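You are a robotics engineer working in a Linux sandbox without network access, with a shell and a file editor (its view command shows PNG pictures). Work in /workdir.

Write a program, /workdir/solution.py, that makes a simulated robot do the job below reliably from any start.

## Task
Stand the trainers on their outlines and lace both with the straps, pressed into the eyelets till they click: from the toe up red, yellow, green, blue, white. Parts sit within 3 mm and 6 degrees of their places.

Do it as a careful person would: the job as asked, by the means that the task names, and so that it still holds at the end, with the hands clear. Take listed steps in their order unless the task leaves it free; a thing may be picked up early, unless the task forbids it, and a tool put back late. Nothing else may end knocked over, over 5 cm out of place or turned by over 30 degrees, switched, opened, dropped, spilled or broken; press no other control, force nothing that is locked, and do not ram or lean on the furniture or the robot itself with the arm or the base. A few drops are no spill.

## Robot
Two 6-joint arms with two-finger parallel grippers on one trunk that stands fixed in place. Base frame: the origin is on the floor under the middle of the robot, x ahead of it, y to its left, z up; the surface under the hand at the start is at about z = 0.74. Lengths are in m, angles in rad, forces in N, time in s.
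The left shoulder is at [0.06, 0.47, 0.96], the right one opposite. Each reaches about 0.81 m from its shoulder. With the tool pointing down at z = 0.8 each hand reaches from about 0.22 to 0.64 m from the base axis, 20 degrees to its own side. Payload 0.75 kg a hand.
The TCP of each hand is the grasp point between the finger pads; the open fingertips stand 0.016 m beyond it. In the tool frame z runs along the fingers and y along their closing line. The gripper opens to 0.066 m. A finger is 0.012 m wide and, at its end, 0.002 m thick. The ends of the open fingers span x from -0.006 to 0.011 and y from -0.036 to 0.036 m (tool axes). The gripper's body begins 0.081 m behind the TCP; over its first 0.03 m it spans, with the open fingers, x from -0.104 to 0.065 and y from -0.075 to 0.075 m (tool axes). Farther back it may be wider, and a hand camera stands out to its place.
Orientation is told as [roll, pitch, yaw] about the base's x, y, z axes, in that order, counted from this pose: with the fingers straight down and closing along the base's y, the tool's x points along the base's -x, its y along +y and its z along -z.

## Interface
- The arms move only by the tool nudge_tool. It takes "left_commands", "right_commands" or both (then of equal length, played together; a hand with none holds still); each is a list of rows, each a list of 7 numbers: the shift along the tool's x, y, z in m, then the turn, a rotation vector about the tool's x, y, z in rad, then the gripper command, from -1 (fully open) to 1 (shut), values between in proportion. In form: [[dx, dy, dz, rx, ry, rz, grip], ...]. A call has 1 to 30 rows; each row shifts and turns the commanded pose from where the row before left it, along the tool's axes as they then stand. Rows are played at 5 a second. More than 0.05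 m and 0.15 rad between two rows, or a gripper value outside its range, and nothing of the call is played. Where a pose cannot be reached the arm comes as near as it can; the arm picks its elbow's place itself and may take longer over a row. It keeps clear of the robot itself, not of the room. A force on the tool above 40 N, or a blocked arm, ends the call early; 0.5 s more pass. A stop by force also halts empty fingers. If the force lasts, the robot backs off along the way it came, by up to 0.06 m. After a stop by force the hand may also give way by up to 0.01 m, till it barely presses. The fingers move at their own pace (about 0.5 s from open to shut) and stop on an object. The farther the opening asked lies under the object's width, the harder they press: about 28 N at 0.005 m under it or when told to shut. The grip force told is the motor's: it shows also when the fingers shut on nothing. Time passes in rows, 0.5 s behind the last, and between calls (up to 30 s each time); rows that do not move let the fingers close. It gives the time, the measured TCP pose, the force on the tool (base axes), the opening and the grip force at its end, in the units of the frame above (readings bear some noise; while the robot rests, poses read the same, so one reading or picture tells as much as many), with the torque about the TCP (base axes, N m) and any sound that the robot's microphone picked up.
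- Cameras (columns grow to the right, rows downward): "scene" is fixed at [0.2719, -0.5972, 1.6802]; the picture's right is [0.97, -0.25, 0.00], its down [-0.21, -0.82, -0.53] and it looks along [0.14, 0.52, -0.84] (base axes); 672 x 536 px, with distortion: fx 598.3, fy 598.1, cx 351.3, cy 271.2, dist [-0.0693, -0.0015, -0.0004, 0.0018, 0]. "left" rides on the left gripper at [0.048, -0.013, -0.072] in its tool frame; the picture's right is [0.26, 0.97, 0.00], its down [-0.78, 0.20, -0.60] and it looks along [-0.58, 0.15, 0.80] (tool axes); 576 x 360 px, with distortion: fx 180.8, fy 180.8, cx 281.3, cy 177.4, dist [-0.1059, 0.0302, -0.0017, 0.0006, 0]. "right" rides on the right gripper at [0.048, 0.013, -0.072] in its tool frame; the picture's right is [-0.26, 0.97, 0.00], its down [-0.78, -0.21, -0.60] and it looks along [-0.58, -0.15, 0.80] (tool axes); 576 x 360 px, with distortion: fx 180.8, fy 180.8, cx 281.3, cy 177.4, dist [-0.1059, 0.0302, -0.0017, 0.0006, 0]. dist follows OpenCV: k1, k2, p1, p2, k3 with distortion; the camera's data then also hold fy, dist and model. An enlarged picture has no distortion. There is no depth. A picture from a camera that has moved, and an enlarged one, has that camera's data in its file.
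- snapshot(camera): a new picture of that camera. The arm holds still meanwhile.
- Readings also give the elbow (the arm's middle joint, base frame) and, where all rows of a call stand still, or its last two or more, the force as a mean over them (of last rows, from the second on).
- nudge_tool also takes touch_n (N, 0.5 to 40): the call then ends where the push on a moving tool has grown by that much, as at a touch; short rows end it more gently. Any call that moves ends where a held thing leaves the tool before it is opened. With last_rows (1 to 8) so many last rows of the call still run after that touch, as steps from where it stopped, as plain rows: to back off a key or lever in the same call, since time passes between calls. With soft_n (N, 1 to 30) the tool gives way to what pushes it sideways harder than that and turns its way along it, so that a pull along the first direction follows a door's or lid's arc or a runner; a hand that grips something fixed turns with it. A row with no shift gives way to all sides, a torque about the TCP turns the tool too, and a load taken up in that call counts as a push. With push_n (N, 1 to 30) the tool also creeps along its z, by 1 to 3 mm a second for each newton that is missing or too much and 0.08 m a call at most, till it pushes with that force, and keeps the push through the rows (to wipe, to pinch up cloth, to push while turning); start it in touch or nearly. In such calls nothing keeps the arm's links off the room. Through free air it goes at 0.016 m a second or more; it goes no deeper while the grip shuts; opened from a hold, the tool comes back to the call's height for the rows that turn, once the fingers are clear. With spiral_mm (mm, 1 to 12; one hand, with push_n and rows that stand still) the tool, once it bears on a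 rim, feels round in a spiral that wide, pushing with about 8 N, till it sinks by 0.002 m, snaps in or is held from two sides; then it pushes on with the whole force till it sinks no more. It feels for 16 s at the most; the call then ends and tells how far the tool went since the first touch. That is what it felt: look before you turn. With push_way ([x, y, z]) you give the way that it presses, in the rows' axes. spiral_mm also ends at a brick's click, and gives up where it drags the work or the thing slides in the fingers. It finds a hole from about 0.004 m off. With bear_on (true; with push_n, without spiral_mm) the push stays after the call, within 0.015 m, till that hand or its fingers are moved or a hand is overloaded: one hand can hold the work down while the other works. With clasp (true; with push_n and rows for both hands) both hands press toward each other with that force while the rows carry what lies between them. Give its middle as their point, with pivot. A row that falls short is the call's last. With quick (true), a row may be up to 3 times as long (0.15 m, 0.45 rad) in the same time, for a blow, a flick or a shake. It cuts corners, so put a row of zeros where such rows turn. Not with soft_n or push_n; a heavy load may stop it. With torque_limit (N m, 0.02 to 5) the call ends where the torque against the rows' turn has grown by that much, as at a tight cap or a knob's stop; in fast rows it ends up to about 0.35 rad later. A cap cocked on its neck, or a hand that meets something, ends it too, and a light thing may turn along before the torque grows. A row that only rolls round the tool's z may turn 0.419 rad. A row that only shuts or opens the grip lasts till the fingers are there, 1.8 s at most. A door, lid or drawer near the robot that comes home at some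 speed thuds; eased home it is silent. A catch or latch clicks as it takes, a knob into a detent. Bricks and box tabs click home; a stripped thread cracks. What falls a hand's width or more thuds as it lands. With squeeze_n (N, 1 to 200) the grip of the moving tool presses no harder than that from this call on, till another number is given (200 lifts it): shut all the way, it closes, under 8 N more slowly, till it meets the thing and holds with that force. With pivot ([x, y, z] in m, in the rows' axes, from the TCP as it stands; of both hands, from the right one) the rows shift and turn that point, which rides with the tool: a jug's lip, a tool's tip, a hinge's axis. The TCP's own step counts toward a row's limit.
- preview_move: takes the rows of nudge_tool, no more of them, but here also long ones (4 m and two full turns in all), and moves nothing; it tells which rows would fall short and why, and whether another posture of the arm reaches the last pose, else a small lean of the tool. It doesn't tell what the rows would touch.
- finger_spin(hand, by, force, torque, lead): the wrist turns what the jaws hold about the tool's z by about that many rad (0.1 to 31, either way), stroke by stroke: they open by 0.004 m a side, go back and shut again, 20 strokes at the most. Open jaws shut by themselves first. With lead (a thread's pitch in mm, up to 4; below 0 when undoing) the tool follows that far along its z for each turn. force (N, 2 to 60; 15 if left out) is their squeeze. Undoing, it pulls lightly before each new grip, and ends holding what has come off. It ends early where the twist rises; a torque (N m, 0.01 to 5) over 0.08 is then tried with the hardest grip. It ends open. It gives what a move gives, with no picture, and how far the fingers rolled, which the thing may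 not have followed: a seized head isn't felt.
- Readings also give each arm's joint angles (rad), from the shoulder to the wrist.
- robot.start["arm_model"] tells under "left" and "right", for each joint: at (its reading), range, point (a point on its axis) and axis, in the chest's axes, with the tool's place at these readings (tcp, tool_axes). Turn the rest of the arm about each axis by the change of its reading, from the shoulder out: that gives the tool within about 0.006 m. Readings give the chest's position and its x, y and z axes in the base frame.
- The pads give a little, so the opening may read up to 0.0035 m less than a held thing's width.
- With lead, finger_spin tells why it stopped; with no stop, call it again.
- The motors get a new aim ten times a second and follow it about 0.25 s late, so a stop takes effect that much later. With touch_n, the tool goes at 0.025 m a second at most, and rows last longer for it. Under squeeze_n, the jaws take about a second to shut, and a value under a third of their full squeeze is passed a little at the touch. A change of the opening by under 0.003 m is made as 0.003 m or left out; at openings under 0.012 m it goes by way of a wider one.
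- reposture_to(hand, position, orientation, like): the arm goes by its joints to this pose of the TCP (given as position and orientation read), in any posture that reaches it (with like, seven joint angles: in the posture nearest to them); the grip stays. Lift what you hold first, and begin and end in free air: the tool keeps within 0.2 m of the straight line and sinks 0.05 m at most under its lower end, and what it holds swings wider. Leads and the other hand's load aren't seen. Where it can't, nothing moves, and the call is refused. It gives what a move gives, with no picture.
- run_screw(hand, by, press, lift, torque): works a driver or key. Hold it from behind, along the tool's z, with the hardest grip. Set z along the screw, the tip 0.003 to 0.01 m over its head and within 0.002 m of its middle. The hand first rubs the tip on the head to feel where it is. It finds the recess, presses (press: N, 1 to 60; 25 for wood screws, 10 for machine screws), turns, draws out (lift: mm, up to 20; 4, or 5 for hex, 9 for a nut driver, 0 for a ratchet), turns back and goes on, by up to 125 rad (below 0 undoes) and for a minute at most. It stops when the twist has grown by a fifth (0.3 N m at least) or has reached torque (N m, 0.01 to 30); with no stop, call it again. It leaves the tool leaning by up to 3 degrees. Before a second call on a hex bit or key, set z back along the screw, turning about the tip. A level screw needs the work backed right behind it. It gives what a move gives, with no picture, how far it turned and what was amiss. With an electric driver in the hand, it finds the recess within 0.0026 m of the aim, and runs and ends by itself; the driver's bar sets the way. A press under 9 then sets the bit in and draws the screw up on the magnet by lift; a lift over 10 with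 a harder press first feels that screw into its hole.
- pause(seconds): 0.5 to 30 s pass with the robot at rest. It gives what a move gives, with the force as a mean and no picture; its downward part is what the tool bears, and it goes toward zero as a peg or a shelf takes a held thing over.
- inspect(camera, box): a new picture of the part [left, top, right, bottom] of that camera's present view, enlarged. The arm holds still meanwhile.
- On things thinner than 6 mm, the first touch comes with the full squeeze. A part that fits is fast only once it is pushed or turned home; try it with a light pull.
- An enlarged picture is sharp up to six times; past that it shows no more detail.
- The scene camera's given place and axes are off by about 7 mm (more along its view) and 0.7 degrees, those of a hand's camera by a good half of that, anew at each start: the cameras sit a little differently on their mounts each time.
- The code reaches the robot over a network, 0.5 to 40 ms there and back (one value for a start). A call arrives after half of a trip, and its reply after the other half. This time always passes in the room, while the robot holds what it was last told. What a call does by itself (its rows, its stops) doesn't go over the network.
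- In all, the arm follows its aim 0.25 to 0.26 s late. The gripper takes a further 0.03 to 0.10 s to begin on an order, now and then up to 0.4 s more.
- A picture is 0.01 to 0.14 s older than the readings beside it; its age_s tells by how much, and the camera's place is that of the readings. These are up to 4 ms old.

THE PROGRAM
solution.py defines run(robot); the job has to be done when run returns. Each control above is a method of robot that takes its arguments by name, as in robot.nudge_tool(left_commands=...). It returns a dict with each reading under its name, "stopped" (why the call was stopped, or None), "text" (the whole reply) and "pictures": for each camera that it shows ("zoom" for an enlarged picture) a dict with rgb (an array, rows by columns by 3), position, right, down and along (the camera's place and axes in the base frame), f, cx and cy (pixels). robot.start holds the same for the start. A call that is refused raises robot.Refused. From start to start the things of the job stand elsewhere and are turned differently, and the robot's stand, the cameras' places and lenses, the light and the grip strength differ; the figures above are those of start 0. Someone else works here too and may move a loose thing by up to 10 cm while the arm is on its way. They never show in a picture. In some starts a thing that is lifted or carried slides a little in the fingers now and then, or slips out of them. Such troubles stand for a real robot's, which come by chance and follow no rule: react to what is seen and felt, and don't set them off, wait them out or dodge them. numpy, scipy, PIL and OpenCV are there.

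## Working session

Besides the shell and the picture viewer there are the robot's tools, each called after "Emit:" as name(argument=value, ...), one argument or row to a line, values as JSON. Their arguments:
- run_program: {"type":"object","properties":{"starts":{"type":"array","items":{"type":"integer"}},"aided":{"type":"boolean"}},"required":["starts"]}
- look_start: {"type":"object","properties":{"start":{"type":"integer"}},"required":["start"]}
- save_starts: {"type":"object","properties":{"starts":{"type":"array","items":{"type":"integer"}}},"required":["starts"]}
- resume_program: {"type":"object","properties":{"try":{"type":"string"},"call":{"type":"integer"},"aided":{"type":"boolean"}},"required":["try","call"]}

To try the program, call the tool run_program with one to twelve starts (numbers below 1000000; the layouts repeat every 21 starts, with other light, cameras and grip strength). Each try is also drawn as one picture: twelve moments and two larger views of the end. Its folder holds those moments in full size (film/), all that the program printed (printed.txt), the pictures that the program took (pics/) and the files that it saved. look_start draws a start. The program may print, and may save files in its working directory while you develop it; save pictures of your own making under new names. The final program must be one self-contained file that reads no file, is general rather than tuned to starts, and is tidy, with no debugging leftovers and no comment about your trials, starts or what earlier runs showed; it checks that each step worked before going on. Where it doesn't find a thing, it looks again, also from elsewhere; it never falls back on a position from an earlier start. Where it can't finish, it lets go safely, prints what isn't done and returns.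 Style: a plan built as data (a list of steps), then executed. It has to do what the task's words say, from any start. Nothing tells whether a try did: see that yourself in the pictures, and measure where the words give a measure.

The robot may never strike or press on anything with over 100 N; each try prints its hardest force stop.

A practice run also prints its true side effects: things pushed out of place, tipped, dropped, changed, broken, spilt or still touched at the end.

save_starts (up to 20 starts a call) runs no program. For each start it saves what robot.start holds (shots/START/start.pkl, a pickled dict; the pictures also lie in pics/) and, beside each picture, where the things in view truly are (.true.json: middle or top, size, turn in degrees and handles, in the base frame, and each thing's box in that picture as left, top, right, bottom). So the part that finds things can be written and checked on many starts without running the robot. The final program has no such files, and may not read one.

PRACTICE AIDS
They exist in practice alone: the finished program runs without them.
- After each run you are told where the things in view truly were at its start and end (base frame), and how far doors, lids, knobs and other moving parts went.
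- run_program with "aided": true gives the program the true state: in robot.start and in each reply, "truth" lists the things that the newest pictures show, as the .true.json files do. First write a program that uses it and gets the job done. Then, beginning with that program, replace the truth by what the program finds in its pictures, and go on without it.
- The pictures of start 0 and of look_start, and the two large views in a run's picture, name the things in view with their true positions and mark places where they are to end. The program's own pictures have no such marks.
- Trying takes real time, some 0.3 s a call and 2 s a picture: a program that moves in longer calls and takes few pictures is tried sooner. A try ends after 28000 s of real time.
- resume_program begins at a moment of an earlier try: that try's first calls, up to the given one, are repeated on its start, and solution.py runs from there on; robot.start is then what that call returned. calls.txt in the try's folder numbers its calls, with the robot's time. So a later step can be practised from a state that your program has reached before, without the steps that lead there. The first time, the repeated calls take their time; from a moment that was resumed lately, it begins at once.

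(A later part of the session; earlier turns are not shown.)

```bash
cd /workdir; cat src/90_main.py src/75_grasps.py src/70_trainer.py
```

```text
# ----------------------------------------------------------------- the job

class Cell:
    """The robot and what it knows of the table; its public methods are the steps of the plan."""

    def __init__(self, robot):
        self.robot = robot
        self.arms = {name: Arm(robot, name) for name in SIDES}
        self.trainers = {"left": Trainer(self, self.arms["right"]),
                         "right": Trainer(self, self.arms["left"])}
        self.straps = {(side, colour): Strap(self.trainers[side], colour) for side in SIDES for colour in COLOURS}
        self.scene = self.board = self.ground = None

    def park(self, but=None):
        """Draw the arms back from the table."""
        for _ in range(5):
            moves = [(arm, arm.way_to(arm.parked)) for arm in self.arms.values()
                     if arm is not but and gap(arm.tip, arm.parked) > 0.05]
            if not moves:
                return
            together(*moves)
        raise Failed("an arm could not be drawn back")

    def survey(self, afresh=True):
        """Look the table over with the scene camera."""
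        if afresh or self.scene is None:
            self.park()
            scene = survey(self.robot)
            if self.board is None:
                self.board = spot_board(scene)
            if self.board is None:
                raise Failed("the board was not seen")
            self.scene, self.ground = scene, Ground(scene, self.board)
        return self.scene

    def calibrate(self):
        """Learn where the hands' cameras sit."""
        for y in (0.3, 0.15, 0.36, 0.22):
            unknown = [arm for arm in self.arms.values() if not arm.calibrated]
            for arm in unknown:
                arm.set_opening(FULL_OPENING)
            if unknown:
                together(*[(arm, arm.way_to(frame(-Z, Y, [0.25, arm.side * y, 0.95]))) for arm in unknown])
            for arm in unknown:
                arm.calibrated = find_fingers(arm)
        if not all(arm.calibrated for arm in self.arms.values()):
            raise Failed("the fingertips were not seen")

    def trainer(self, side):
        """A trainer, with the other arm out of the way."""
        self.park(but=self.trainers[side].arm)
        return self.trainers[side]

    def measure(self, side):
        self.trainer(side).measure()

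    def stand(self, side):
        self.trainer(side).stand()

    def has_popped(self):
        """Whether, by the sounds heard, fewer straps are fast than have been laced."""
        return sum(trainer.arm.clicks - len(trainer.laced) for trainer in self.trainers.values()) < 0

    def missing(self, side):
        """The colours that were laced into a trainer but are not seen there."""
        trainer = self.trainer(side)
        if trainer.laced and not trainer.view():
            raise Failed(f"the {trainer.name} cannot be viewed")
        return [colour for colour in COLOURS if colour in trainer.laced and not self.straps[side, colour].is_seated()]

    def mend(self, side):
        """Lace again what is seen to have come out of a trainer; after a pop that leaves no sign, press each strap."""
        trainer, missing = self.trainers[side], self.missing(side)
        for colour in missing + [colour for colour in trainer.laced[::-1] if colour not in missing]:
            if colour in missing or self.has_popped():
                trainer.laced.remove(colour)
                self.straps[side, colour].lace()

    def lace(self, side, colour):
        """Lace a trainer up to this colour, from the toe; what pops out meanwhile comes first."""
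        for _ in range(8):
            for suspect in sorted(SIDES, key=lambda other: other != side):
                if self.has_popped():
                    self.mend(suspect)
            for trainer in self.trainers.values():
                trainer.arm.clicks = len(trainer.laced)
            due = [each for each in COLOURS[:COLOURS.index(colour) + 1] if each not in self.trainer(side).laced]
            if not due:
                return
            self.straps[side, due[0]].lace()
        raise Failed("straps keep popping out")

    def inspect(self, side):
        """See that a trainer is on its outline with all its straps in."""
        trainer = self.trainers[side]
        self.lace(side, COLOURS[-1])
        if self.missing(side):
            self.mend(side)
            raise Failed(f"not all straps are seen in the eyelets of the {trainer.name}")
        if not trainer.is_home():
            raise Failed(f"the {trainer.name} has left its outline")


SIDES = ("left", "right")
PLAN = [
    ("calibrate",),
    ("survey",),
    *[(action, side) for side in SIDES for action in ("measure", "stand")],
    ("survey",),
    *[("lace", side, colour) for colour in COLOURS for side in SIDES],
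    *[("inspect", side) for side in SIDES],
]
ATTEMPTS = 3


def attempt(action, *arguments):
    """Call an action; None if it has worked, else what went wrong."""
    try:
        action(*arguments)
    except Exception as error:
        return str(error) or type(error).__name__
    return None


def carry_out(cell, action, *arguments):
    """Do one step of the plan, letting go after each failure; None if it has worked, else what went wrong."""
    for _ in range(ATTEMPTS):
        problem = attempt(getattr(cell, action), *arguments)
        if problem is None:
            break
        for arm in cell.arms.values():
            attempt(arm.let_go)
    return problem


def run(robot):
    cell, given_up = Cell(robot), set()
    for task in PLAN:
        concerned = set(task[1:2] or SIDES)
        problem = "an earlier step failed" if concerned <= given_up else carry_out(cell, *task)
        if problem:
            given_up |= concerned
            print("Not done:", " ".join(task), "-", problem)
    problem = carry_out(cell, "park")
    if problem:
        print("Not done: park -", problem)
    elif not given_up:
        print("Both trainers stand on their outlines and are laced.")
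# ------------------------------------------------------------------ grasps

class Grasp:
    """Where the tip goes in a strap's axes, and where it sits once the fingers have shut.

    A grasp that laces can carry the strap straight into the eyelets; with any
    other the strap is first laid where such a grasp is possible.
    """

    def __init__(self, held, width, laces=False, cost=0.0, askew=(0, 0)):
        self.held, self.width, self.laces, self.cost = held, width, laces, cost
        yaw, roll = askew
        self.tip = pose(rot(Y * yaw) @ held[:3, :3] @ rot(X * roll), held[:3, 3])


def slanted(slant, flip):
    """A tip that closes along a strap, slanted from over it toward its side, and its pad's points in millimetres."""
    low = 4.95 * abs(np.cos(slant)) - 4.07
    tip = frame([0, -np.sin(slant), -np.cos(slant)], flip * X, [0, low * MM, 0])
    back, across = np.mgrid[0:12:25j, 0:1:41j].reshape(2, -1)
    pad = np.c_[(9.9 + 0.538 * back) * across - 4.95 - 0.339 * back, 0 * back, -back]
    return tip, carry(tip, pad * MM).T / MM


def by_the_ends(slant, flip):
    """Pinch the block's ends just above the band."""
    tip, (_, y, z) = slanted(slant, flip)
    band = 6.6 + 1.7 * np.sqrt(np.maximum(1 - (y / 3.23) ** 2, 0))
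    return shift(Z * MM * ((band - z)[abs(y) < 3.23].max() + 0.2)) @ tip


def by_the_pin(x, slant, flip):
    """Pinch a pin of a lying strap just under its head."""
    tip, (_, y, z) = slanted(slant, flip)
    return shift([x, 0, -MM * (z[abs(y) < 3.9].max() + 0.3)]) @ tip


def across_the_block(down, closing, lean):
    """Pinch two long faces of the block, leaning along the strap."""
    depth = 4.07 - 4.95 * abs(np.sin(lean)) if down[1] else 1.5
    return frame(down * np.cos(lean) + X * np.sin(lean), closing,
                 BLOCK + MM * (down * depth + X * 2.5 * np.sin(lean)))


def by_the_band(end, flip, lean):
    """Pinch the band of a lying strap between the block and a head."""
    slope = rot(Y * end * 12 * DEG)
    return frame(slope @ [np.sin(lean), -np.cos(lean), 0], flip * slope[:, 2],
                 MM * np.array([15 * end, 4.95 * abs(np.sin(lean)) - 4.07, 5.5]))


def all_grasps(colour):
    length, width, height = 2 * BLOCK_HALF
    grasps = [Grasp(by_the_ends(slant * DEG, flip), length, True, cost) for slant, flip, cost in (
        (54, 1, 0), (50, 1, 0.01), (60, 1, 0.02), (46, 1, 0.03), (66, 1, 0.1), (54, -1, 0.15), (46, -1, 0.2))]
    for flip in (1, -1):
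        plain = [(by_the_ends(slant * DEG, flip), length, 0.0008 * abs(slant - 75))
                 for slant in (0, 25, 44, 54, 66, 78, 90, 102)]
        for lean in (0, -15, 15, -28, 28, -38, 38, -46, 46):
            plain += [(across_the_block(-Y, flip * Z, lean * DEG), height, 0.0008 * abs(lean)),
                      (across_the_block(-Z, flip * Y, lean * DEG), width, 0.0008 * abs(lean)),
                      (across_the_block(Z, flip * Y, lean * DEG), width, 0.0008 * abs(lean))]
        plain += [(by_the_band(end, flip, lean * DEG), 3.4 * MM, 0.15 + 0.002 * abs(lean))
                  for end in (1, -1) for lean in (0, -12, 12)]
        plain += [(by_the_pin(end * PIN_SPAN[colour] / 2, slant * DEG, flip), 2.9 * MM, 0.15 + 0.001 * abs(slant - 95))
                  for end in (1, -1) for slant in (60, 70, 90, 105, 120, 135)]
        grasps += [Grasp(held, size, False, 0.3 + cost + (abs(yaw) + 1.5 * abs(roll)) / 100,
                         (yaw * DEG, roll * DEG))
                   for held, size, cost in plain for yaw in (0, -15, 15) for roll in (0, -10, 10)]
    return grasps


GRASPS = {colour: all_grasps(colour) for colour in COLOURS}
FORKS = [Grasp(frame(-Z, flip * Y, Z * 2.2 * MM), 2 * BLOCK_HALF[1]) for flip in (1, -1)]
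POKES = [Grasp(frame(downward(slant * DEG, 90 * DEG), flip * Z, [0, -BLOCK_HALF[1], 12 * MM]), 0)
         for slant in (69, 58, 80) for flip in (1, -1)]
HALF_TURN = pose(rot(Z * np.pi))
PLAY = 0.01


def finger_corners(opening, backs):
    """The corners of both fingers at these distances behind their ends."""
    return np.vstack([lump[4:] for back in backs for lump in finger_solid(opening, back).lumps])


REACHING = np.vstack([HAND, finger_corners(0.026, (0.035, 0.05, 0.065, 0.08))])
FINGER_ENDS = {width: finger_corners(width + PLAY, (0, 0.005, 0.01, 0.016, 0.024, 0.035))
               for width in {grasp.width for grasp in GRASPS[COLOURS[0]]}}


# ---------------------------------------------------------------- trainers

class Trainer:
    """One trainer, its outline, and the arm on its side, in whose eyes both are known."""

    def __init__(self, cell, arm):
        self.cell, self.arm = cell, arm
        self.name = "right trainer" if arm.side > 0 else "left trainer"
        self.eyelets, self.outline = Eyelets(arm.side > 0), Outline(arm.side > 0)
        self.middle = self.eyelets.points.mean(0)
        self.pose = self.place = self.place_in_scene = self.outline_fits = self.grasp = None
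        self.seats = {colour: flat(*pair.mean(0) + Z * SEAT_HEIGHT, 90 * DEG)
                      for colour, pair in zip(COLOURS, self.eyelets.pairs)}
        self.laced = []

    def find_outline(self):
        """Measure the outline from several sides, which also calibrates the arm."""
        guess, fits = self.cell.board @ shift(Y * self.arm.side * OUTLINES_APART / 2), []
        in_scene, inward = guess, -self.arm.side * DEG
        for reach in (0.012, 0.004):
            in_scene = Fit(self.cell.scene, self.outline, "paint", in_scene,
                           spread([8, 8, 0.1], [0.1, 0.1, 3]), reach, 0.05).pose
        for tilt, azimuth, distance, roll in ((25, 40, 0.25, 70), (35, 35, 0.27, 0), (30, 10, 0.33, -40),
                                              (45, 0, 0.3, 0), (40, 20, 0.33, 30), (50, 10, 0.27, -20)):
            if not self.arm.view(guess[:3, 3], tilt * DEG, azimuth * inward, distance, roll * inward, 24 * DEG):
                continue
            picture = self.arm.look(carry(guess, self.outline.points), 0.025)
            fit = Fit(picture, self.outline, "paint", guess, spread(20, 4), 0.03, 0.05)
            fit = Fit(picture, self.outline, "paint", fit.pose, spread(20, 4), 0.008, 0.05)
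            if fit.support > 0.75 and fit.count > 80:
                fits.append(fit)
                guess = learn_offsets(self.arm, fits, [])
            if len(fits) == 4:
                break
        if len(fits) < 2:
            raise Failed(f"the outline of the {self.name} was not seen")
        self.place, self.place_in_scene, self.outline_fits = guess, in_scene, fits

    def fit(self, picture, guess, doubt):
        """Fit the eyelets that the straps laced so far leave in view."""
        picture = copy(picture)
        for colour in self.laced:
            picture.hide(STRAPS[colour], guess @ self.seats[colour])
        return fit_eyelets(picture, self.eyelets, guess, doubt)

    def track(self, guess, doubt=spread(5, 3)):
        """The trainer's pose by its eyelets, if it is still about where it was."""
        fit = self.fit(self.arm.look(carry(guess, self.eyelets.points), 0.016), guess, doubt)
        return fit if fit.support > 0.7 - 0.03 * len(self.laced) and fit.count > 100 - 16 * len(self.laced) else None

    def find(self):
        """Find the trainer afresh: where it last was, else by the scene camera, else by looking round."""
        def beside(x, y):
            return shift(Z * (TABLE - BOARD)) @ self.place @ shift([x, self.arm.side * y, 0])

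        def hints():
            yield self.pose
            for afresh in (False, True):
                yield spot_eyelets(self.cell.survey(afresh), self.eyelets,
                                   carry(beside(0, 0.14), self.middle), 0.19)
            for x, y in ((0, 0.14), (-0.12, 0.14), (0, 0), (0, 0.26), (-0.12, 0.26)):
                yield beside(x, y)

        def guesses(near):
            if self.laced:
                yield self.pose
            for radius in (0.075, 0.15):
                yield find_eyelets(self.arm.look(near, radius), self.eyelets, near, radius + 0.04)

        for hint in hints():
            if hint is None:
                continue
            near = carry(hint, self.middle)
            if not self.arm.view(near, 35 * DEG, np.clip(yaw_of(hint), -40 * DEG, 40 * DEG), 0.19):
                continue
            for guess in guesses(near):
                is_own = guess is not None and self.arm.side * between(self.place, guess)[1] > -0.06
                fit = self.track(guess, spread(10, 8)) if is_own else None
                if fit:
                    self.pose = fit.pose
                    return fit
        raise Failed(f"the {self.name} was not found")

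    @property
    def to_scene(self):
        """What turns a pose as this arm knows it into one as the scene camera sees it."""
        return self.place_in_scene @ inverse(self.place)

    def is_home(self):
        """Whether it stands flat between its pegs, which leave it under 2 mm of play."""
        off = between(self.place, self.pose)
        return (np.hypot(*off[:2]) < 8 * MM and abs(off[2]) < 6 * MM
                and np.hypot(*off[3:5]) < 1.7 * DEG and abs(off[5]) < 3 * DEG)

    def view(self):
        """Bring the camera over the straps; False if it cannot get there."""
        self.arm.set_opening(FULL_OPENING)
        return self.arm.view(carry(self.pose, self.middle), 25 * DEG, 0, 0.15)

    def way_home(self):
        """The shift that would set it in the very middle of its outline."""
        return (carry(self.place, self.middle) - carry(self.pose, self.middle)) * [1, 1, 0]

    def take(self):
        """Pinch the nearer eyelet flap over the trainer's middle; False if it had moved."""
        arm = self.arm
        grasps = [frame(downward(tilt * DEG, 0), Y, [0.014, arm.side * 0.0297, 0.096]) for tilt in (30, 20, 10, 40)]
        self.grasp = min(grasps, key=lambda grasp: sum(
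            arm.strain(shift(Z * height) @ where @ grasp) for where in (self.pose, self.place) for height in (0, 0.06)))
        arm.set_opening(0.027)
        for back, go in ((0.04, arm.travel), (0.026, arm.move), (0.016, arm.move)):
            go(self.pose @ self.grasp @ shift(-Z * back))
            fit = self.track(self.pose)
            if not fit:
                return False
            self.pose = fit.pose
            if back < 0.03 and np.hypot(*between(self.pose @ self.grasp, arm.tip)[:2]) < 2 * MM:
                break
        arm.move(self.pose @ self.grasp @ shift(Z * MM), stride=0.004, learn=False)
        arm.work_fingers(0)
        fit = self.track(self.pose)
        if not fit or not 0.0145 < arm.opening < 0.024:
            return False
        self.pose = fit.pose
        off = between(self.pose @ self.grasp, arm.tip)
        return abs(off[0]) < 6 * MM and off[2] > -4 * MM

    def carry_to(self, where, stride=0.012, **options):
        """Move the held trainer to a pose and see how it sits then; False if it has slipped."""
        arm = self.arm
        held = inverse(arm.tip) @ self.pose
        arm.move(where @ inverse(held), stride=stride, **options)
        fit = self.track(arm.tip @ held, spread(5, 5)) if arm.opening > 0.012 else None
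        if fit:
            self.pose = fit.pose
        return fit is not None

    def set_down(self):
        """Lift the held trainer over the pegs and lower it between them; False if it slipped."""
        over = 0.052
        level = flat(*self.pose[:2, 3], BOARD + over, yaw_of(self.pose))
        if not (self.carry_to(shift(Z * 0.02) @ self.pose, 0.006) and self.carry_to(level)
                and self.carry_to(shift(Z * over) @ self.place, 0.02)):
            return False
        for x, y in ((-0.5, 0), (-0.5, 3), (-0.5, -3), (-3.5, 0), (2.5, 0)):
            aim = self.place @ shift([x * MM, y * MM, 0])
            for height in (0.044, 0.038, 0.033, 0.028):
                if not self.carry_to(shift(Z * height) @ aim, 0.004):
                    return False
                off = between(aim, self.pose)
                if np.hypot(*off[:2]) < 1.3 * MM and abs(off[5]) < 0.4 * DEG:
                    break
            if not self.carry_to(shift(-Z * 0.006) @ aim, 0.005, learn=False):
                return False
            if between(self.place, self.pose)[2] < 6 * MM:
                return True
            if not self.carry_to(shift(Z * over) @ self.place, 0.008):
                return False
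        return False

    def let_go(self):
        arm = self.arm
        arm.rest()
        arm.work_fingers(0.027)
        arm.ease(-0.035 * arm.tip[:3, 2], 0.012)

    def measure(self):
        """Find the outline and the trainer, and calibrate the arm by both."""
        self.find_outline()
        fit = self.find()
        self.place = learn_offsets(self.arm, self.outline_fits, [fit])
        self.pose = self.arm.tip @ self.arm.mount @ inverse(fit.picture.pose) @ fit.pose

    def stand(self):
        """Stand the trainer on its outline."""
        for _ in range(4):
            self.arm.set_opening(FULL_OPENING)
            self.find()
            if self.is_home():
                return
            lag = self.arm.lag.copy()
            if self.take():
                self.set_down()
            self.arm.lag = lag
            self.let_go()
        raise Failed(f"the {self.name} is not on its outline")
```

```bash
cd /workdir; cat src/60_spotting.py src/40_arm.py
```

```text
# --------------------------------------------------------- the table's top

def at_rest(height, rolls, pitches, yaws):
    """Poses of a strap whose block is at a height, for all these angles in degrees."""
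    return [flat(0, 0, height, yaw * DEG) @ pose(rot(Y * pitch * DEG) @ rot(X * roll * DEG)) @ shift(-BLOCK)
            for roll in rolls for pitch in pitches for yaw in yaws]


LYING = pose(rot(X * 90 * DEG), Z * (TABLE + BLOCK_HALF[1]))
RESTS = np.array(at_rest(LYING[2, 3], [90], [0], range(0, 360, 8))
                 + at_rest(RACK + BLOCK[2], [0], [0], np.arange(0, 180, 7.5)))
FALLEN = np.array([*RESTS, *at_rest(BOARD + BLOCK_HALF[1], [90], [0], range(0, 360, 8)),
                   *at_rest(TABLE + BLOCK_HALF[2], [180], [0], range(0, 180, 8)),
                   *at_rest(TABLE + 0.012, [90], [-18, 18], range(0, 360, 12)),
                   *at_rest(RACK + 0.02, [0], [25], range(0, 360, 12)),
                   *at_rest(RACK + 0.027, [0], [45, 65], range(0, 360, 12))])
TUMBLED = np.array([rest for height in (0.04, 0.065, 0.09, 0.11, 0.13) for rest in at_rest(
    TABLE + height, (0, 45, 90, 135, 180), (-25, 0, 25), range(0, 360, 15))])
SURROUNDINGS = np.vstack([circle(24) * radius for radius in (0.025, 0.045)])


def square(size):
    return np.ones((int(size) | 1,) * 2, np.uint8)


def is_lying(strap):
    return abs(strap[..., 2, 1]) > 0.7


def colour_at(picture, uv):
    levels = {colour: sample(picture.layer(colour), uv[None])[0, 0] for colour in COLOURS}
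    levels["white"] = 0.2
    return max(levels, key=levels.get)


def spot_straps(picture, colour, near, radius, rests):
    """For each thin thing of this colour near a point: a score and the likeliest poses at rest."""
    scale = picture.f / max(picture.local(near)[2], 0.05)
    ridges = cv2.morphologyEx(picture.layer(colour), cv2.MORPH_TOPHAT, square(0.022 * scale))
    ridges *= picture.hidden == 0
    faint = 0.07 if colour == "white" else 0.2
    heat = blur(cv2.morphologyEx(np.minimum(ridges / faint, 2), cv2.MORPH_OPEN, square(3.5 * MM * scale)),
                3 * MM * scale)
    peaks = np.argwhere((heat == cv2.dilate(heat, square(0.014 * scale))) & (heat > 0.5))[:, ::-1]
    peaks = peaks[np.linalg.norm((picture.on_level(peaks, near[2]) - near)[:, :2], axis=1) < radius]
    ridges = blur(ridges, 0.4 * MM * scale)
    middles = np.array([lump.mean(0) for lump in STRAPS[colour].lumps])
    middles = np.array([carry(rest, middles) for rest in rests]) + Z * (colour == "white") * 2 * MM
    blocks = middles[:, 0]
    nudges = lattice([-4 * MM] * 2, [4 * MM] * 2, 1.2 * MM) * scale
    weights = np.ones(middles.shape[:2])
    weights[np.ix_(rests[:, 2, 2] > 0.9, [2, 7])] = 0
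    found = []
    for peak in peaks:
        if colour_at(picture, peak) != colour:
            continue
        places = picture.on_level(np.tile(peak, (len(rests), 1)), blocks[:, 2])
        inside = picture.project(middles + (places - blocks)[:, None])
        along = unit(inside[:, [1]] - inside[:, [6]]) * 8 * MM * scale
        across = along[..., ::-1] * [1, -1]
        band = inside[:, [4, 9]]
        beside = np.hstack([band + across, band - across, inside[:, [1]] + along, inside[:, [6]] - along])
        on, off = (sample(ridges, uv.reshape(1, -1, 2) + nudges[:, None]).reshape(len(nudges), *uv.shape[:2])
                   for uv in (inside, beside))
        full = 0.55 * ridges[peak[1], peak[0]] + 0.1 * faint
        on, off = np.minimum(on / full, 1), np.minimum(off / full, 1)
        scores = (on * weights).sum(2) / weights.sum(1) - 0.7 * off.mean(2) - 0.3 * off.max(2)
        best = np.argsort(-scores.max(0))[:4 + len(rests) // 100]
        places = picture.on_level(peak + nudges[scores.argmax(0)[best]], blocks[best, 2])
        found.append((scores.max(), [shift(p - blocks[k]) @ rests[k] for p, k in zip(places, best)]))
    found.sort(key=lambda entry: -entry[0])
    return [(score, poses) for k, (score, poses) in enumerate(found)
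            if score > 0.3 and all(gap(poses[0], other[0]) > 0.03 for _, other in found[:k])]


def fit_resting(picture, colour, guesses, disturbed=False):
    """The best fit from these guesses; unless it was disturbed, a strap lies flat or stands upright."""
    fits = []
    for guess in guesses:
        level = abs(guess[2, 1:3]).max() > np.cos(7 * DEG)
        if level:
            doubt = spread([5, 10, 5], [1.5, 8, 1.5]) if is_lying(guess) else spread([5, 5, 6], [2, 4, 8])
            fits.append((0.04, Fit(picture, STRAPS[colour], colour, guess, doubt, 2.5 * MM)))
        if disturbed or not level:
            fits.append((0, Fit(picture, STRAPS[colour], colour, guess, spread(8, [15, 8, 8]), 2.5 * MM)))
    return max(fits, key=lambda entry: entry[0] + entry[1].support)[1]


def fit_held(picture, colour, guess, doubt):
    """Fit a strap that the fingers hold; if that is unclear, start from nearby too."""
    best = Fit(picture, STRAPS[colour], colour, guess, doubt, 2 * MM)
    starts = [(shift(picture.pose[:3, 1] * sign * off * MM) @ guess, doubt, 1.2 * MM)
              for off in (1.5, 3, 4.5, 6) for sign in (1, -1)]
    starts += [(turned(guess, Y * pitch * DEG), 4 * doubt, 7 * MM) for pitch in (0, 20, -20, 40, -40)]
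    for start in starts:
        if best.support < 0.7:
            best = max(best, Fit(picture, STRAPS[colour], colour, *start), key=lambda fit: fit.support)
    return best


def has_ends(picture, colour, strap):
    """Whether what looks like a strap ends at its heads, as a streak of light does not."""
    heads, beyond = (
        sample(picture.layer(colour), picture.project(carry(strap, np.array(
            [X * end * (PIN_SPAN[colour] / 2 + more) + lattice([-MM, -MM, MM], [MM, MM, 3 * MM], MM)
             for end in (-1, 1)])))).mean(1) for more in (0, 8 * MM))
    return abs(heads - beyond).max() > 0.08


class Kerbs:
    """The edges of the racks and the board near a point, from a picture taken over it."""

    def __init__(self, picture, point):
        self.low = point[:2] - 0.05
        top, foot = (Map(picture, self.low, self.low + 0.1, height, MM).layer("wood") for height in (RACK, TABLE))
        wood = cv2.morphologyEx(np.uint8(np.minimum(top, foot) > 0.5), cv2.MORPH_OPEN, square(5))
        inside, outside = (np.minimum(cv2.distanceTransform(mask, cv2.DIST_L2, 3), 50) for mask in (wood, 1 - wood))
        self.depths = (inside - outside) * MM

    def inside(self, points):
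        """How far within the wood's edge these points are, seen from above."""
        return sample(self.depths, ((points[:, :2] - self.low) / MM)[None])[0]

    def intrusion(self, points):
        return np.minimum(self.inside(points), RACK - points[:, 2]).max()


class Ground:
    """How high things may stand, judged by where the cameras see bare table or wood."""

    LOW, HIGH, SPACING = np.array([0.0, -0.7]), np.array([1.0, 0.8]), 5 * MM

    def __init__(self, picture, board):
        x, y = np.meshgrid(*(np.arange(a, b, self.SPACING) for a, b in zip(self.LOW, self.HIGH)))
        self.cells, self.heights = np.dstack([x, y, np.full_like(x, TABLE)]), np.full(x.shape, 0.15, np.float32)
        self.picture = picture
        self.bare = self.carve(picture, carry(board, lattice([-0.3, -0.2, -0.012], [-0.2, 0.2, -0.012], 0.01)))

    def carve(self, picture, probes):
        """Lower the heights by a picture in which these points are mostly bare; returns what is bare in it."""
        r, g, b = cv2.split(np.log(blur(picture.rgb.astype(np.float32), 2) + 10))
        tones = np.dstack([g, r - b, g - (r + b) / 2])
        smooth = picture.hidden == 0
        for layer in (r, g, b):
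            smooth &= np.hypot(*np.gradient(layer)) < 0.009
        count, patch = cv2.connectedComponents(
            cv2.morphologyEx(smooth.astype(np.uint8), cv2.MORPH_OPEN, square(5)), connectivity=4)
        area = np.bincount(patch.ravel())
        tone = np.array([np.bincount(patch.ravel(), layer.ravel()) / area for layer in cv2.split(tones)]).T
        uv = picture.project(probes)
        column, row = uv[picture.shows(uv)].astype(int).T
        votes = np.bincount(patch[row, column], 1 - picture.layer("wood")[row, column], count)
        table_tone = tone[1 + votes[1:].argmax()]
        alike = (area > 1500) & (abs(tone - table_tone - [-0.3, 0, 0]) < [0.42, 0.04, 0.02]).all(1)
        alike[0] = False
        wood = cv2.inRange(tones, table_tone + [-0.7, 0.22, 0.005], table_tone + [0.5, 0.82, 0.115]) // 255
        wood = cv2.morphologyEx(wood, cv2.MORPH_OPEN, square(9))
        table = cv2.dilate(alike[patch].astype(np.uint8), square(7))
        bare = cv2.morphologyEx(table | wood, cv2.MORPH_CLOSE, square(31))
        heights = np.full_like(self.heights, 0.15)
        for height in np.arange(0.142, 0.01, -0.01):
            heights[picture.sees(bare, self.cells + Z * height)] = height
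        heights = cv2.morphologyEx(heights, cv2.MORPH_OPEN, square(3))
        heights[picture.sees(wood, self.cells + Z * (RACK - TABLE))] = RACK - TABLE + 0.016
        heights[picture.sees(table, self.cells)] = 0
        self.heights = np.minimum(self.heights, blur(cv2.dilate(heights, square(3)), 0.8))
        return bare

    def height(self, points):
        return sample(self.heights, ((points[:, :2] - self.LOW) / self.SPACING)[None])[0]

    def surrounds(self, point):
        """The share of bare ground in a ring round a point."""
        return self.picture.sees(self.bare, (point + SURROUNDINGS)[None]).mean()
# -------------------------------------------------------------------- arms

MOVING_JOINTS = [0, 1, 3, 4, 5, 6]
AT_REST = np.diag([-1.0, 1, -1])
SCATTER = np.array([1.0, 1.8, 3.0, 3.5, 3.0, 3.5]) * 1e-3
STIFFNESS = np.array([150.0, 205, 205, 45, 50, 10])
ROOM = np.array([0.2, 0.1, 0.55, 0.3, 0.25, 0.25])
ROW_SHIFT, ROW_TURN, MOST_ROWS = 0.048, 0.145, 30


class Arm:
    """One arm: its kinematics, its calibration and what it was last told.

    Poses are true poses of the tip.  The joints' readings are off by constant
    angles, which are learned from pictures; they also trail their aim by a
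    sag plus friction, which is learned from every free move.
    """

    def __init__(self, robot, name):
        self.robot, self.name = robot, name
        self.side = 1 if name == "left" else -1
        start = robot.start
        model = start["arm_model"][name]
        points = np.array(model["point"]) + start["chest position"]
        self.shoulder = points[1]
        ends = [points[1], points[3], points[5], np.add(model["tcp"], start["chest position"])]
        self.links = np.linalg.norm(np.diff(ends, axis=0), axis=1)
        upper = points[3] - points[1]
        self.crank = np.arctan2(np.hypot(*upper[:2]), upper[2]) - model["at"][1]
        self.limits = np.array(model["range"])[MOVING_JOINTS].T + [[0.004], [-0.004]]
        self.limits[0, 2] = self.crank + 0.1
        self.limits[0, 4] = 0.1
        self.offsets, self.calibrated, self.clicks = np.zeros(6), False, 0
        self.parked = self.tip_at(np.array([-1.85 * self.side, -0.6, 2.35, 0, 0.95, 0]))
        self.note(start)
        self.aim = self.joints.copy()
        self.grip = -1.0
        self.lens = start["pictures"][name]
        self.mount = inverse(self.tip) @ camera_pose(self.lens)
        self.lag = np.array([[0, -8, 0, 0, 0, 0], [3, 17, 9, 6, 5, 5]]).T * 1e-3
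        self.lag_doubt = np.array([np.diag([s, s / 2]) ** 2 for s in self.lag[:, 1]])

    def tool(self, q):
        turn = rot(Z * q[0])
        forearm = turn @ rot(Y * (q[1] + q[2]))
        hand = forearm @ rot(Z * q[3]) @ rot(Y * q[4]) @ rot(Z * q[5])
        ways = np.c_[turn @ rot(Y * (q[1] + self.crank))[:, 2], forearm[:, 2], hand[:, 2]]
        return pose(hand, self.shoulder + ways @ self.links)

    def solve(self, tool):
        """Joint angles for a pose of the tool; the arm stretches toward what is too far."""
        upper, fore, hand = self.links
        wrist = tool[:3, 3] - hand * tool[:3, 2] - self.shoulder
        bend = np.arccos(np.clip((wrist @ wrist - upper ** 2 - fore ** 2) / (2 * upper * fore), -1, 1))
        lean = (np.arctan2(np.hypot(*wrist[:2]), wrist[2])
                - np.arctan2(fore * np.sin(bend), upper + fore * np.cos(bend)))
        waist = np.arctan2(wrist[1], wrist[0])
        r = (rot(Z * waist) @ rot(Y * (lean + bend))).T @ tool[:3, :3]
        return np.array([waist, lean - self.crank, bend + self.crank, np.arctan2(r[1, 2], r[0, 2]),
                         np.arccos(np.clip(r[2, 2], -1, 1)), np.arctan2(r[2, 1], -r[2, 0])])

    def tip_at(self, joints):
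        return self.tool(joints + self.offsets) @ TIP

    @property
    def tip(self):
        return self.tip_at(self.joints)

    def joints_for(self, tip):
        return self.solve(tip @ inverse(TIP)) - self.offsets

    def strain(self, tip):
        """How near a pose brings the joints to the ends of their ranges; infinite if beyond."""
        q = self.joints_for(tip)
        room = np.minimum(q - self.limits[0], self.limits[1] - q) / ROOM
        return (np.maximum(1 - room, 0) ** 2).sum() if room.min() > 0 else np.inf

    def reaches(self, tip):
        return self.strain(tip) < np.inf

    def note(self, reply):
        turn = Rotation.from_euler("xyz", reply[self.name + "_orientation"]).as_matrix()
        self.joints = self.solve(pose(turn @ AT_REST, reply[self.name + "_position"]))
        self.opening = reply[self.name + "_gripper_width"]
        self.force = np.array(reply[self.name + "_contact_force"])
        heard = str(reply.get("heard"))
        self.clicks += heard.count("snap") - heard.count("pop")
        self.reply = reply

    def set_opening(self, opening):
        """Choose the opening that the next rows ask for."""
        self.grip = float(np.clip(1 - 2 * opening / FULL_OPENING, -1, 1))

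    def rows_to(self, aims):
        """Rows that lead the commanded pose through these joint angles."""
        rows, last = [], self.aim
        for aim in aims:
            six = between(self.tool(last), self.tool(aim))
            parts = max(np.linalg.norm(six[:3]) / ROW_SHIFT, np.linalg.norm(six[3:]) / ROW_TURN)
            if parts > 1:
                self.aim, before = last, self.aim
                rows += self.rows_to(np.linspace(last, aim, int(parts) + 2)[1:])
                self.aim = before
            else:
                rows.append([*map(float, six), self.grip])
            last = aim
        return rows

    def play(self, aims, **options):
        """Send the arm through these aims and return the last reply."""
        rows = self.rows_to(aims)
        for first in range(0, len(rows), MOST_ROWS):
            reply = self.robot.nudge_tool(
                **{self.name + "_commands": rows[first:first + MOST_ROWS]}, **options)
            self.note(reply)
            if "out of reach" in reply["text"]:
                self.regain_aim()
                return dict(reply, stopped="a pose was out of reach")
            if reply["stopped"]:
                self.aim = self.joints
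                return reply
        self.aim = np.array(aims[-1])
        return reply

    def regain_aim(self):
        """After a row has fallen short the commanded pose is unknown; name one just above the hand."""
        self.aim = self.joints
        above = shift(Z * 0.02) @ self.tool(self.joints)
        try:
            self.note(self.robot.reposture_to(
                hand=self.name, position=above[:3, 3].tolist(), like=self.reply[self.name + "_joint angles"],
                orientation=Rotation.from_matrix(above[:3, :3] @ AT_REST).as_euler("xyz").tolist()))
        except self.robot.Refused:
            return
        self.aim = self.solve(above)

    def follow(self, path, rest=0, learn=True, **options):
        """Move the joints along a path, leading each by as much as it trails."""
        start, last, aims = self.joints, self.joints, []
        for q in path:
            way = np.where(abs(q - last) * len(path) > [4e-4, 4e-4, 6e-4, 3e-3, 1e-3, 3e-3],
                           np.sign(q - last), 0)
            aims.append(np.clip(q + self.lag[:, 0] + way * self.lag[:, 1], *self.limits))
            pace, last = abs(q - last), q
        reply = self.play(aims + aims[-1:] * rest, **options)
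        if learn and not reply["stopped"]:
            self.learn_lag(way, pace * 0.5 ** rest, self.joints - start, path[-1] - start)
        return reply

    def learn_lag(self, way, pace, moved, wanted):
        travel = np.linalg.norm(moved)
        for j in range(6):
            size = self.lag[j, 1]
            self.lag_doubt[j] += np.diag([0.12 + min(travel, 1) * 0.6, 0.06 + min(travel, 1) * 0.2]) ** 2 * size ** 2
            if way[j]:
                trail = self.aim[j] - self.joints[j]
                if abs(wanted[j]) > 1e-3 and moved[j] / wanted[j] < 0.25:
                    trail += way[j] * 0.12 * size
                h = np.array([1, way[j]])
                gain = self.lag_doubt[j] @ h / (h @ self.lag_doubt[j] @ h + (SCATTER[j] + 0.1 * pace[j]) ** 2)
                self.lag[j] += gain * (trail - h @ self.lag[j])
                self.lag_doubt[j] -= np.outer(gain, h @ self.lag_doubt[j])
                self.lag[j, 1] = np.clip(self.lag[j, 1], 1.5e-3, 0.03)

    def line(self, target, stride=0.03, start=None):
        """Joint angles along the straight way to a pose."""
        start = self.tip if start is None else start
        six = between(start, target)
        count = int(max(np.linalg.norm(six[:3]) / stride, np.linalg.norm(six[3:]) / 0.13)) + 1
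        return [self.joints_for(start @ step(six * k / count)) for k in range(1, count + 1)]

    def swing(self, target, start=None):
        """Joint angles along the way to a pose on which all joints turn evenly."""
        first = self.joints if start is None else self.joints_for(start)
        last = self.joints_for(target)
        marks = [self.tool(q) for q in np.linspace(first, last, 9)]
        count = max(max(gap(a, b) / 0.042, angle(a, b) / 0.135) for a, b in zip(marks, marks[1:]))
        return list(np.linspace(first, last, int(8 * count) + 2)[1:])

    def move(self, *targets, stride=0.03, rest=1, **options):
        """Go straight through these poses."""
        path, start = [], self.tip
        for target in targets:
            if not self.reaches(target):
                raise Failed(f"the {self.name} arm cannot reach there")
            path += self.line(target, stride, start)
            start = target
        return self.follow(path, rest, **options)

    def raised(self, tip):
        """The pose straight above this one at which the hand clears all that stands."""
        lowest = min(carry(tip, HAND)[:, 2].min(), tip[2, 3])
        return shift(Z * max(CLEAR - lowest, 0)) @ tip

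    def way_to(self, target):
        """Joint angles along the way up, across and down to a pose."""
        up, over = self.raised(self.tip), self.raised(target)
        path = self.line(up, 0.04) if gap(up, self.tip) > 0.005 else []
        path += path[-1:] + [self.joints_for(self.raised(self.tip_at(q))) for q in self.swing(over, up)]
        if gap(over, target) > 0.005:
            path += path[-1:] + self.line(target, 0.035, over)
        return list(np.clip(path, *self.limits))

    def is_free(self, target, *further):
        """Whether the way to a pose, and on through further ones, keeps clear of the robot itself."""
        way = self.way_to(target)
        tools = [self.tool(q) for q in (self.aim, *way[::-max(len(way) // 8, 1)][::-1],
                                        *map(self.joints_for, further))]
        rows = [[*map(float, between(a, b)), self.grip] for a, b in zip(tools, tools[1:])]
        return "fall short" not in self.robot.preview_move(**{self.name + "_commands": rows})["text"]

    def travel(self, target):
        """Go up, across and down to a pose; near full stretch, friction alone may stop a move."""
        if not self.reaches(target):
            raise Failed(f"the {self.name} arm cannot reach there")
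        for _ in range(5):
            start = self.tip
            away = (target - start)[:3, 3]
            near = angle(start, target) < 0.3 and (np.linalg.norm(away) < 0.06 or np.hypot(*away[:2]) < 0.015)
            stopped = self.follow(self.line(target) if near else self.way_to(target), rest=1)["stopped"]
            if not stopped or "force" not in stopped:
                return
            if gap(start, self.tip) < 2 * MM:
                break
        raise Failed("a move was stopped: " + stopped)

    def ease(self, way, stride):
        """Move by a shift while in touch with something; how far the tip has come along it."""
        start = self.tip
        self.follow(self.line(shift(way) @ start, stride), rest=1, learn=False)
        return unit(way) @ (self.tip - start)[:3, 3]

    def rest(self):
        """Stay where the hand is, without pressing on anything."""
        self.play([self.joints + self.lag[:, 0]])

    def release(self):
        """Open the fingers a little and draw them back."""
        self.rest()
        self.work_fingers(max(self.opening, 0.012) + 0.009)
        self.ease(-0.025 * self.tip[:3, 2], 0.008)

    def holds(self):
        return self.grip == 1 and self.opening > MM

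    def let_go(self):
        """Lower whatever the fingers hold till it rests, and release it."""
        if self.grip == 1:
            for _ in range(25 if self.holds() else 0):
                if self.ease(-0.012 * Z, 0.006) < 0.004:
                    break
            self.release()

    def leads_for(self, force, joints):
        """By how much the aims must lead the joints for the tip to push with a force."""
        here = self.tip_at(joints)[:3, 3]
        levers = np.array([self.tip_at(joints + d)[:3, 3] - here for d in np.eye(6) * 1e-4]) / 1e-4
        return levers @ force / STIFFNESS

    def shove(self, way):
        """Push harder and harder, short of the arm's stop, till what the tip bears on gives a little."""
        aim, start, force = self.aim, self.tip, 8.0
        for _ in range(10):
            if self.play([aim + self.leads_for(way * force, self.joints)] * 2)["stopped"]:
                force *= 0.8
            else:
                self.note(self.robot.pause(seconds=0.5 + force / 8))
                force = min(force + np.clip(0.6 * (35 - np.linalg.norm(self.force)), -6, 7), 36)
            if gap(self.tip, start) > 0.006:
                break
        self.rest()

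    def work_fingers(self, opening):
        """Open or shut without moving; the jolt of a finger's first touch may halt them."""
        self.set_opening(opening)
        for _ in range(3):
            if not self.play([self.aim])["stopped"]:
                return

    def view(self, point, tilt, azimuth, distance, roll=0.0, lead=17 * DEG):
        """Bring the camera to see a point along a slanted way, by lead clear of the tool's axis."""
        for more in np.arange(0, 50, 5) * DEG:
            way = downward(tilt + more, azimuth)
            turn = frame(way, heading(azimuth + 90 * DEG + roll), point)[:3, :3] @ rot(Y * lead)
            view = pose(turn, point - way * distance - turn @ self.mount[:3, 3])
            view = shift(way * gap(view, self.raised(view)) / way[2]) @ view
            if self.strain(view) < 0.3 and self.is_free(view):
                self.travel(view)
                return True
        return False

    def look(self, points, margin=0.01):
        """An enlarged picture of these points from the hand's camera."""
        data = enlarge(self.robot, self.name, self.lens, self.tip @ self.mount, points, margin)
        picture = Picture(data, self.tip @ self.mount, self.joints)
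        picture.hide(finger_solid(self.opening, 0.045), self.tip)
        return picture


def enlarge(robot, camera, lens, where, points, margin):
    """The camera's data and enlarged picture for a box round these points."""
    local = carry(inverse(where), np.reshape(points, (-1, 3)))
    local = np.vstack([local + margin * d for d in (X, -X, Y, -Y)])
    local[:, 2] = np.maximum(local[:, 2], np.linalg.norm(local[:, :2], axis=1) / 2)
    matrix = np.array([[lens["f"], 0, lens["cx"]], [0, lens.get("fy", lens["f"]), lens["cy"]], [0, 0, 1]])
    uv = cv2.projectPoints(local, np.zeros(3), np.zeros(3), matrix,
                           np.asarray(lens.get("dist", np.zeros(5)), float))[0].reshape(-1, 2)
    size = np.array(lens["rgb"].shape[1::-1])
    low, high = np.clip(uv.min(0), 0, size), np.clip(uv.max(0), 0, size)
    half = size / 2 * np.clip(((high - low) / size).max(), 1 / 6, 1)
    middle = np.clip((low + high) / 2, half, size - half)
    box = [int(round(v)) for v in (*(middle - half), *(middle + half))]
    return robot.inspect(camera=camera, box=box)["pictures"]["zoom"]


def survey(robot):
    """The workspace as the scene camera shows it, pieced together from enlarged pictures."""
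    lens = robot.start["pictures"]["scene"]
    where, tile = camera_pose(lens), np.array(lens["rgb"].shape[1::-1])
    f = np.linalg.norm(where[:3, 3] - WORKSPACE.mean(0)) / (0.7 * MM)
    local = carry(inverse(where), lattice(*WORKSPACE, 0.02))
    uv = local[:, :2] / local[:, 2:] * f
    low, size = uv.min(0), np.ptp(uv, axis=0).astype(int)
    rgb, hidden = np.zeros((*size[::-1], 3), np.uint8), np.ones(size[::-1], np.uint8)
    part = size / np.ceil(size / (0.97 * tile))
    for corner in np.unique(np.minimum((uv - low) // part, np.round(size / part) - 1), axis=0):
        edges = (low + part * (corner + lattice([-0.05] * 2, [1.05] * 2, 2))) / f
        data = enlarge(robot, "scene", lens, where, carry(where, np.c_[edges, np.ones(4)]), 0)
        zoom = f / data["f"]
        warp = np.c_[np.eye(2) * zoom, -low - zoom * np.array([data["cx"], data["cy"]])]
        covered = cv2.warpAffine(np.full(tile[::-1], 255, np.uint8), warp, size) == 255
        rgb[covered], hidden[covered] = cv2.warpAffine(data["rgb"], warp, size)[covered], 0
    picture = Picture(dict(rgb=rgb, f=f, cx=-low[0], cy=-low[1]), where)
    picture.hidden = hidden
    return picture


def together(*moves):
    """Lead both arms through their paths at once; each move is (arm, path)."""
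    plans = {arm: [q + arm.lag[:, 0] for q in path] for arm, path in moves}
    rows = {arm: arm.rows_to(aims) for arm, aims in plans.items()}
    count = max(map(len, rows.values())) + 2
    for arm in rows:
        rows[arm] += [[0.0] * 6 + [arm.grip]] * (count - len(rows[arm]))
    for first in range(0, count, MOST_ROWS):
        reply = arm.robot.nudge_tool(**{arm.name + "_commands": rows[arm][first:first + MOST_ROWS]
                                        for arm in rows})
        for arm in rows:
            arm.note(reply)
            reply = dict(reply, heard=None)
            arm.aim = arm.joints if reply["stopped"] else plans[arm][-1]
        if reply["stopped"]:
            return
```

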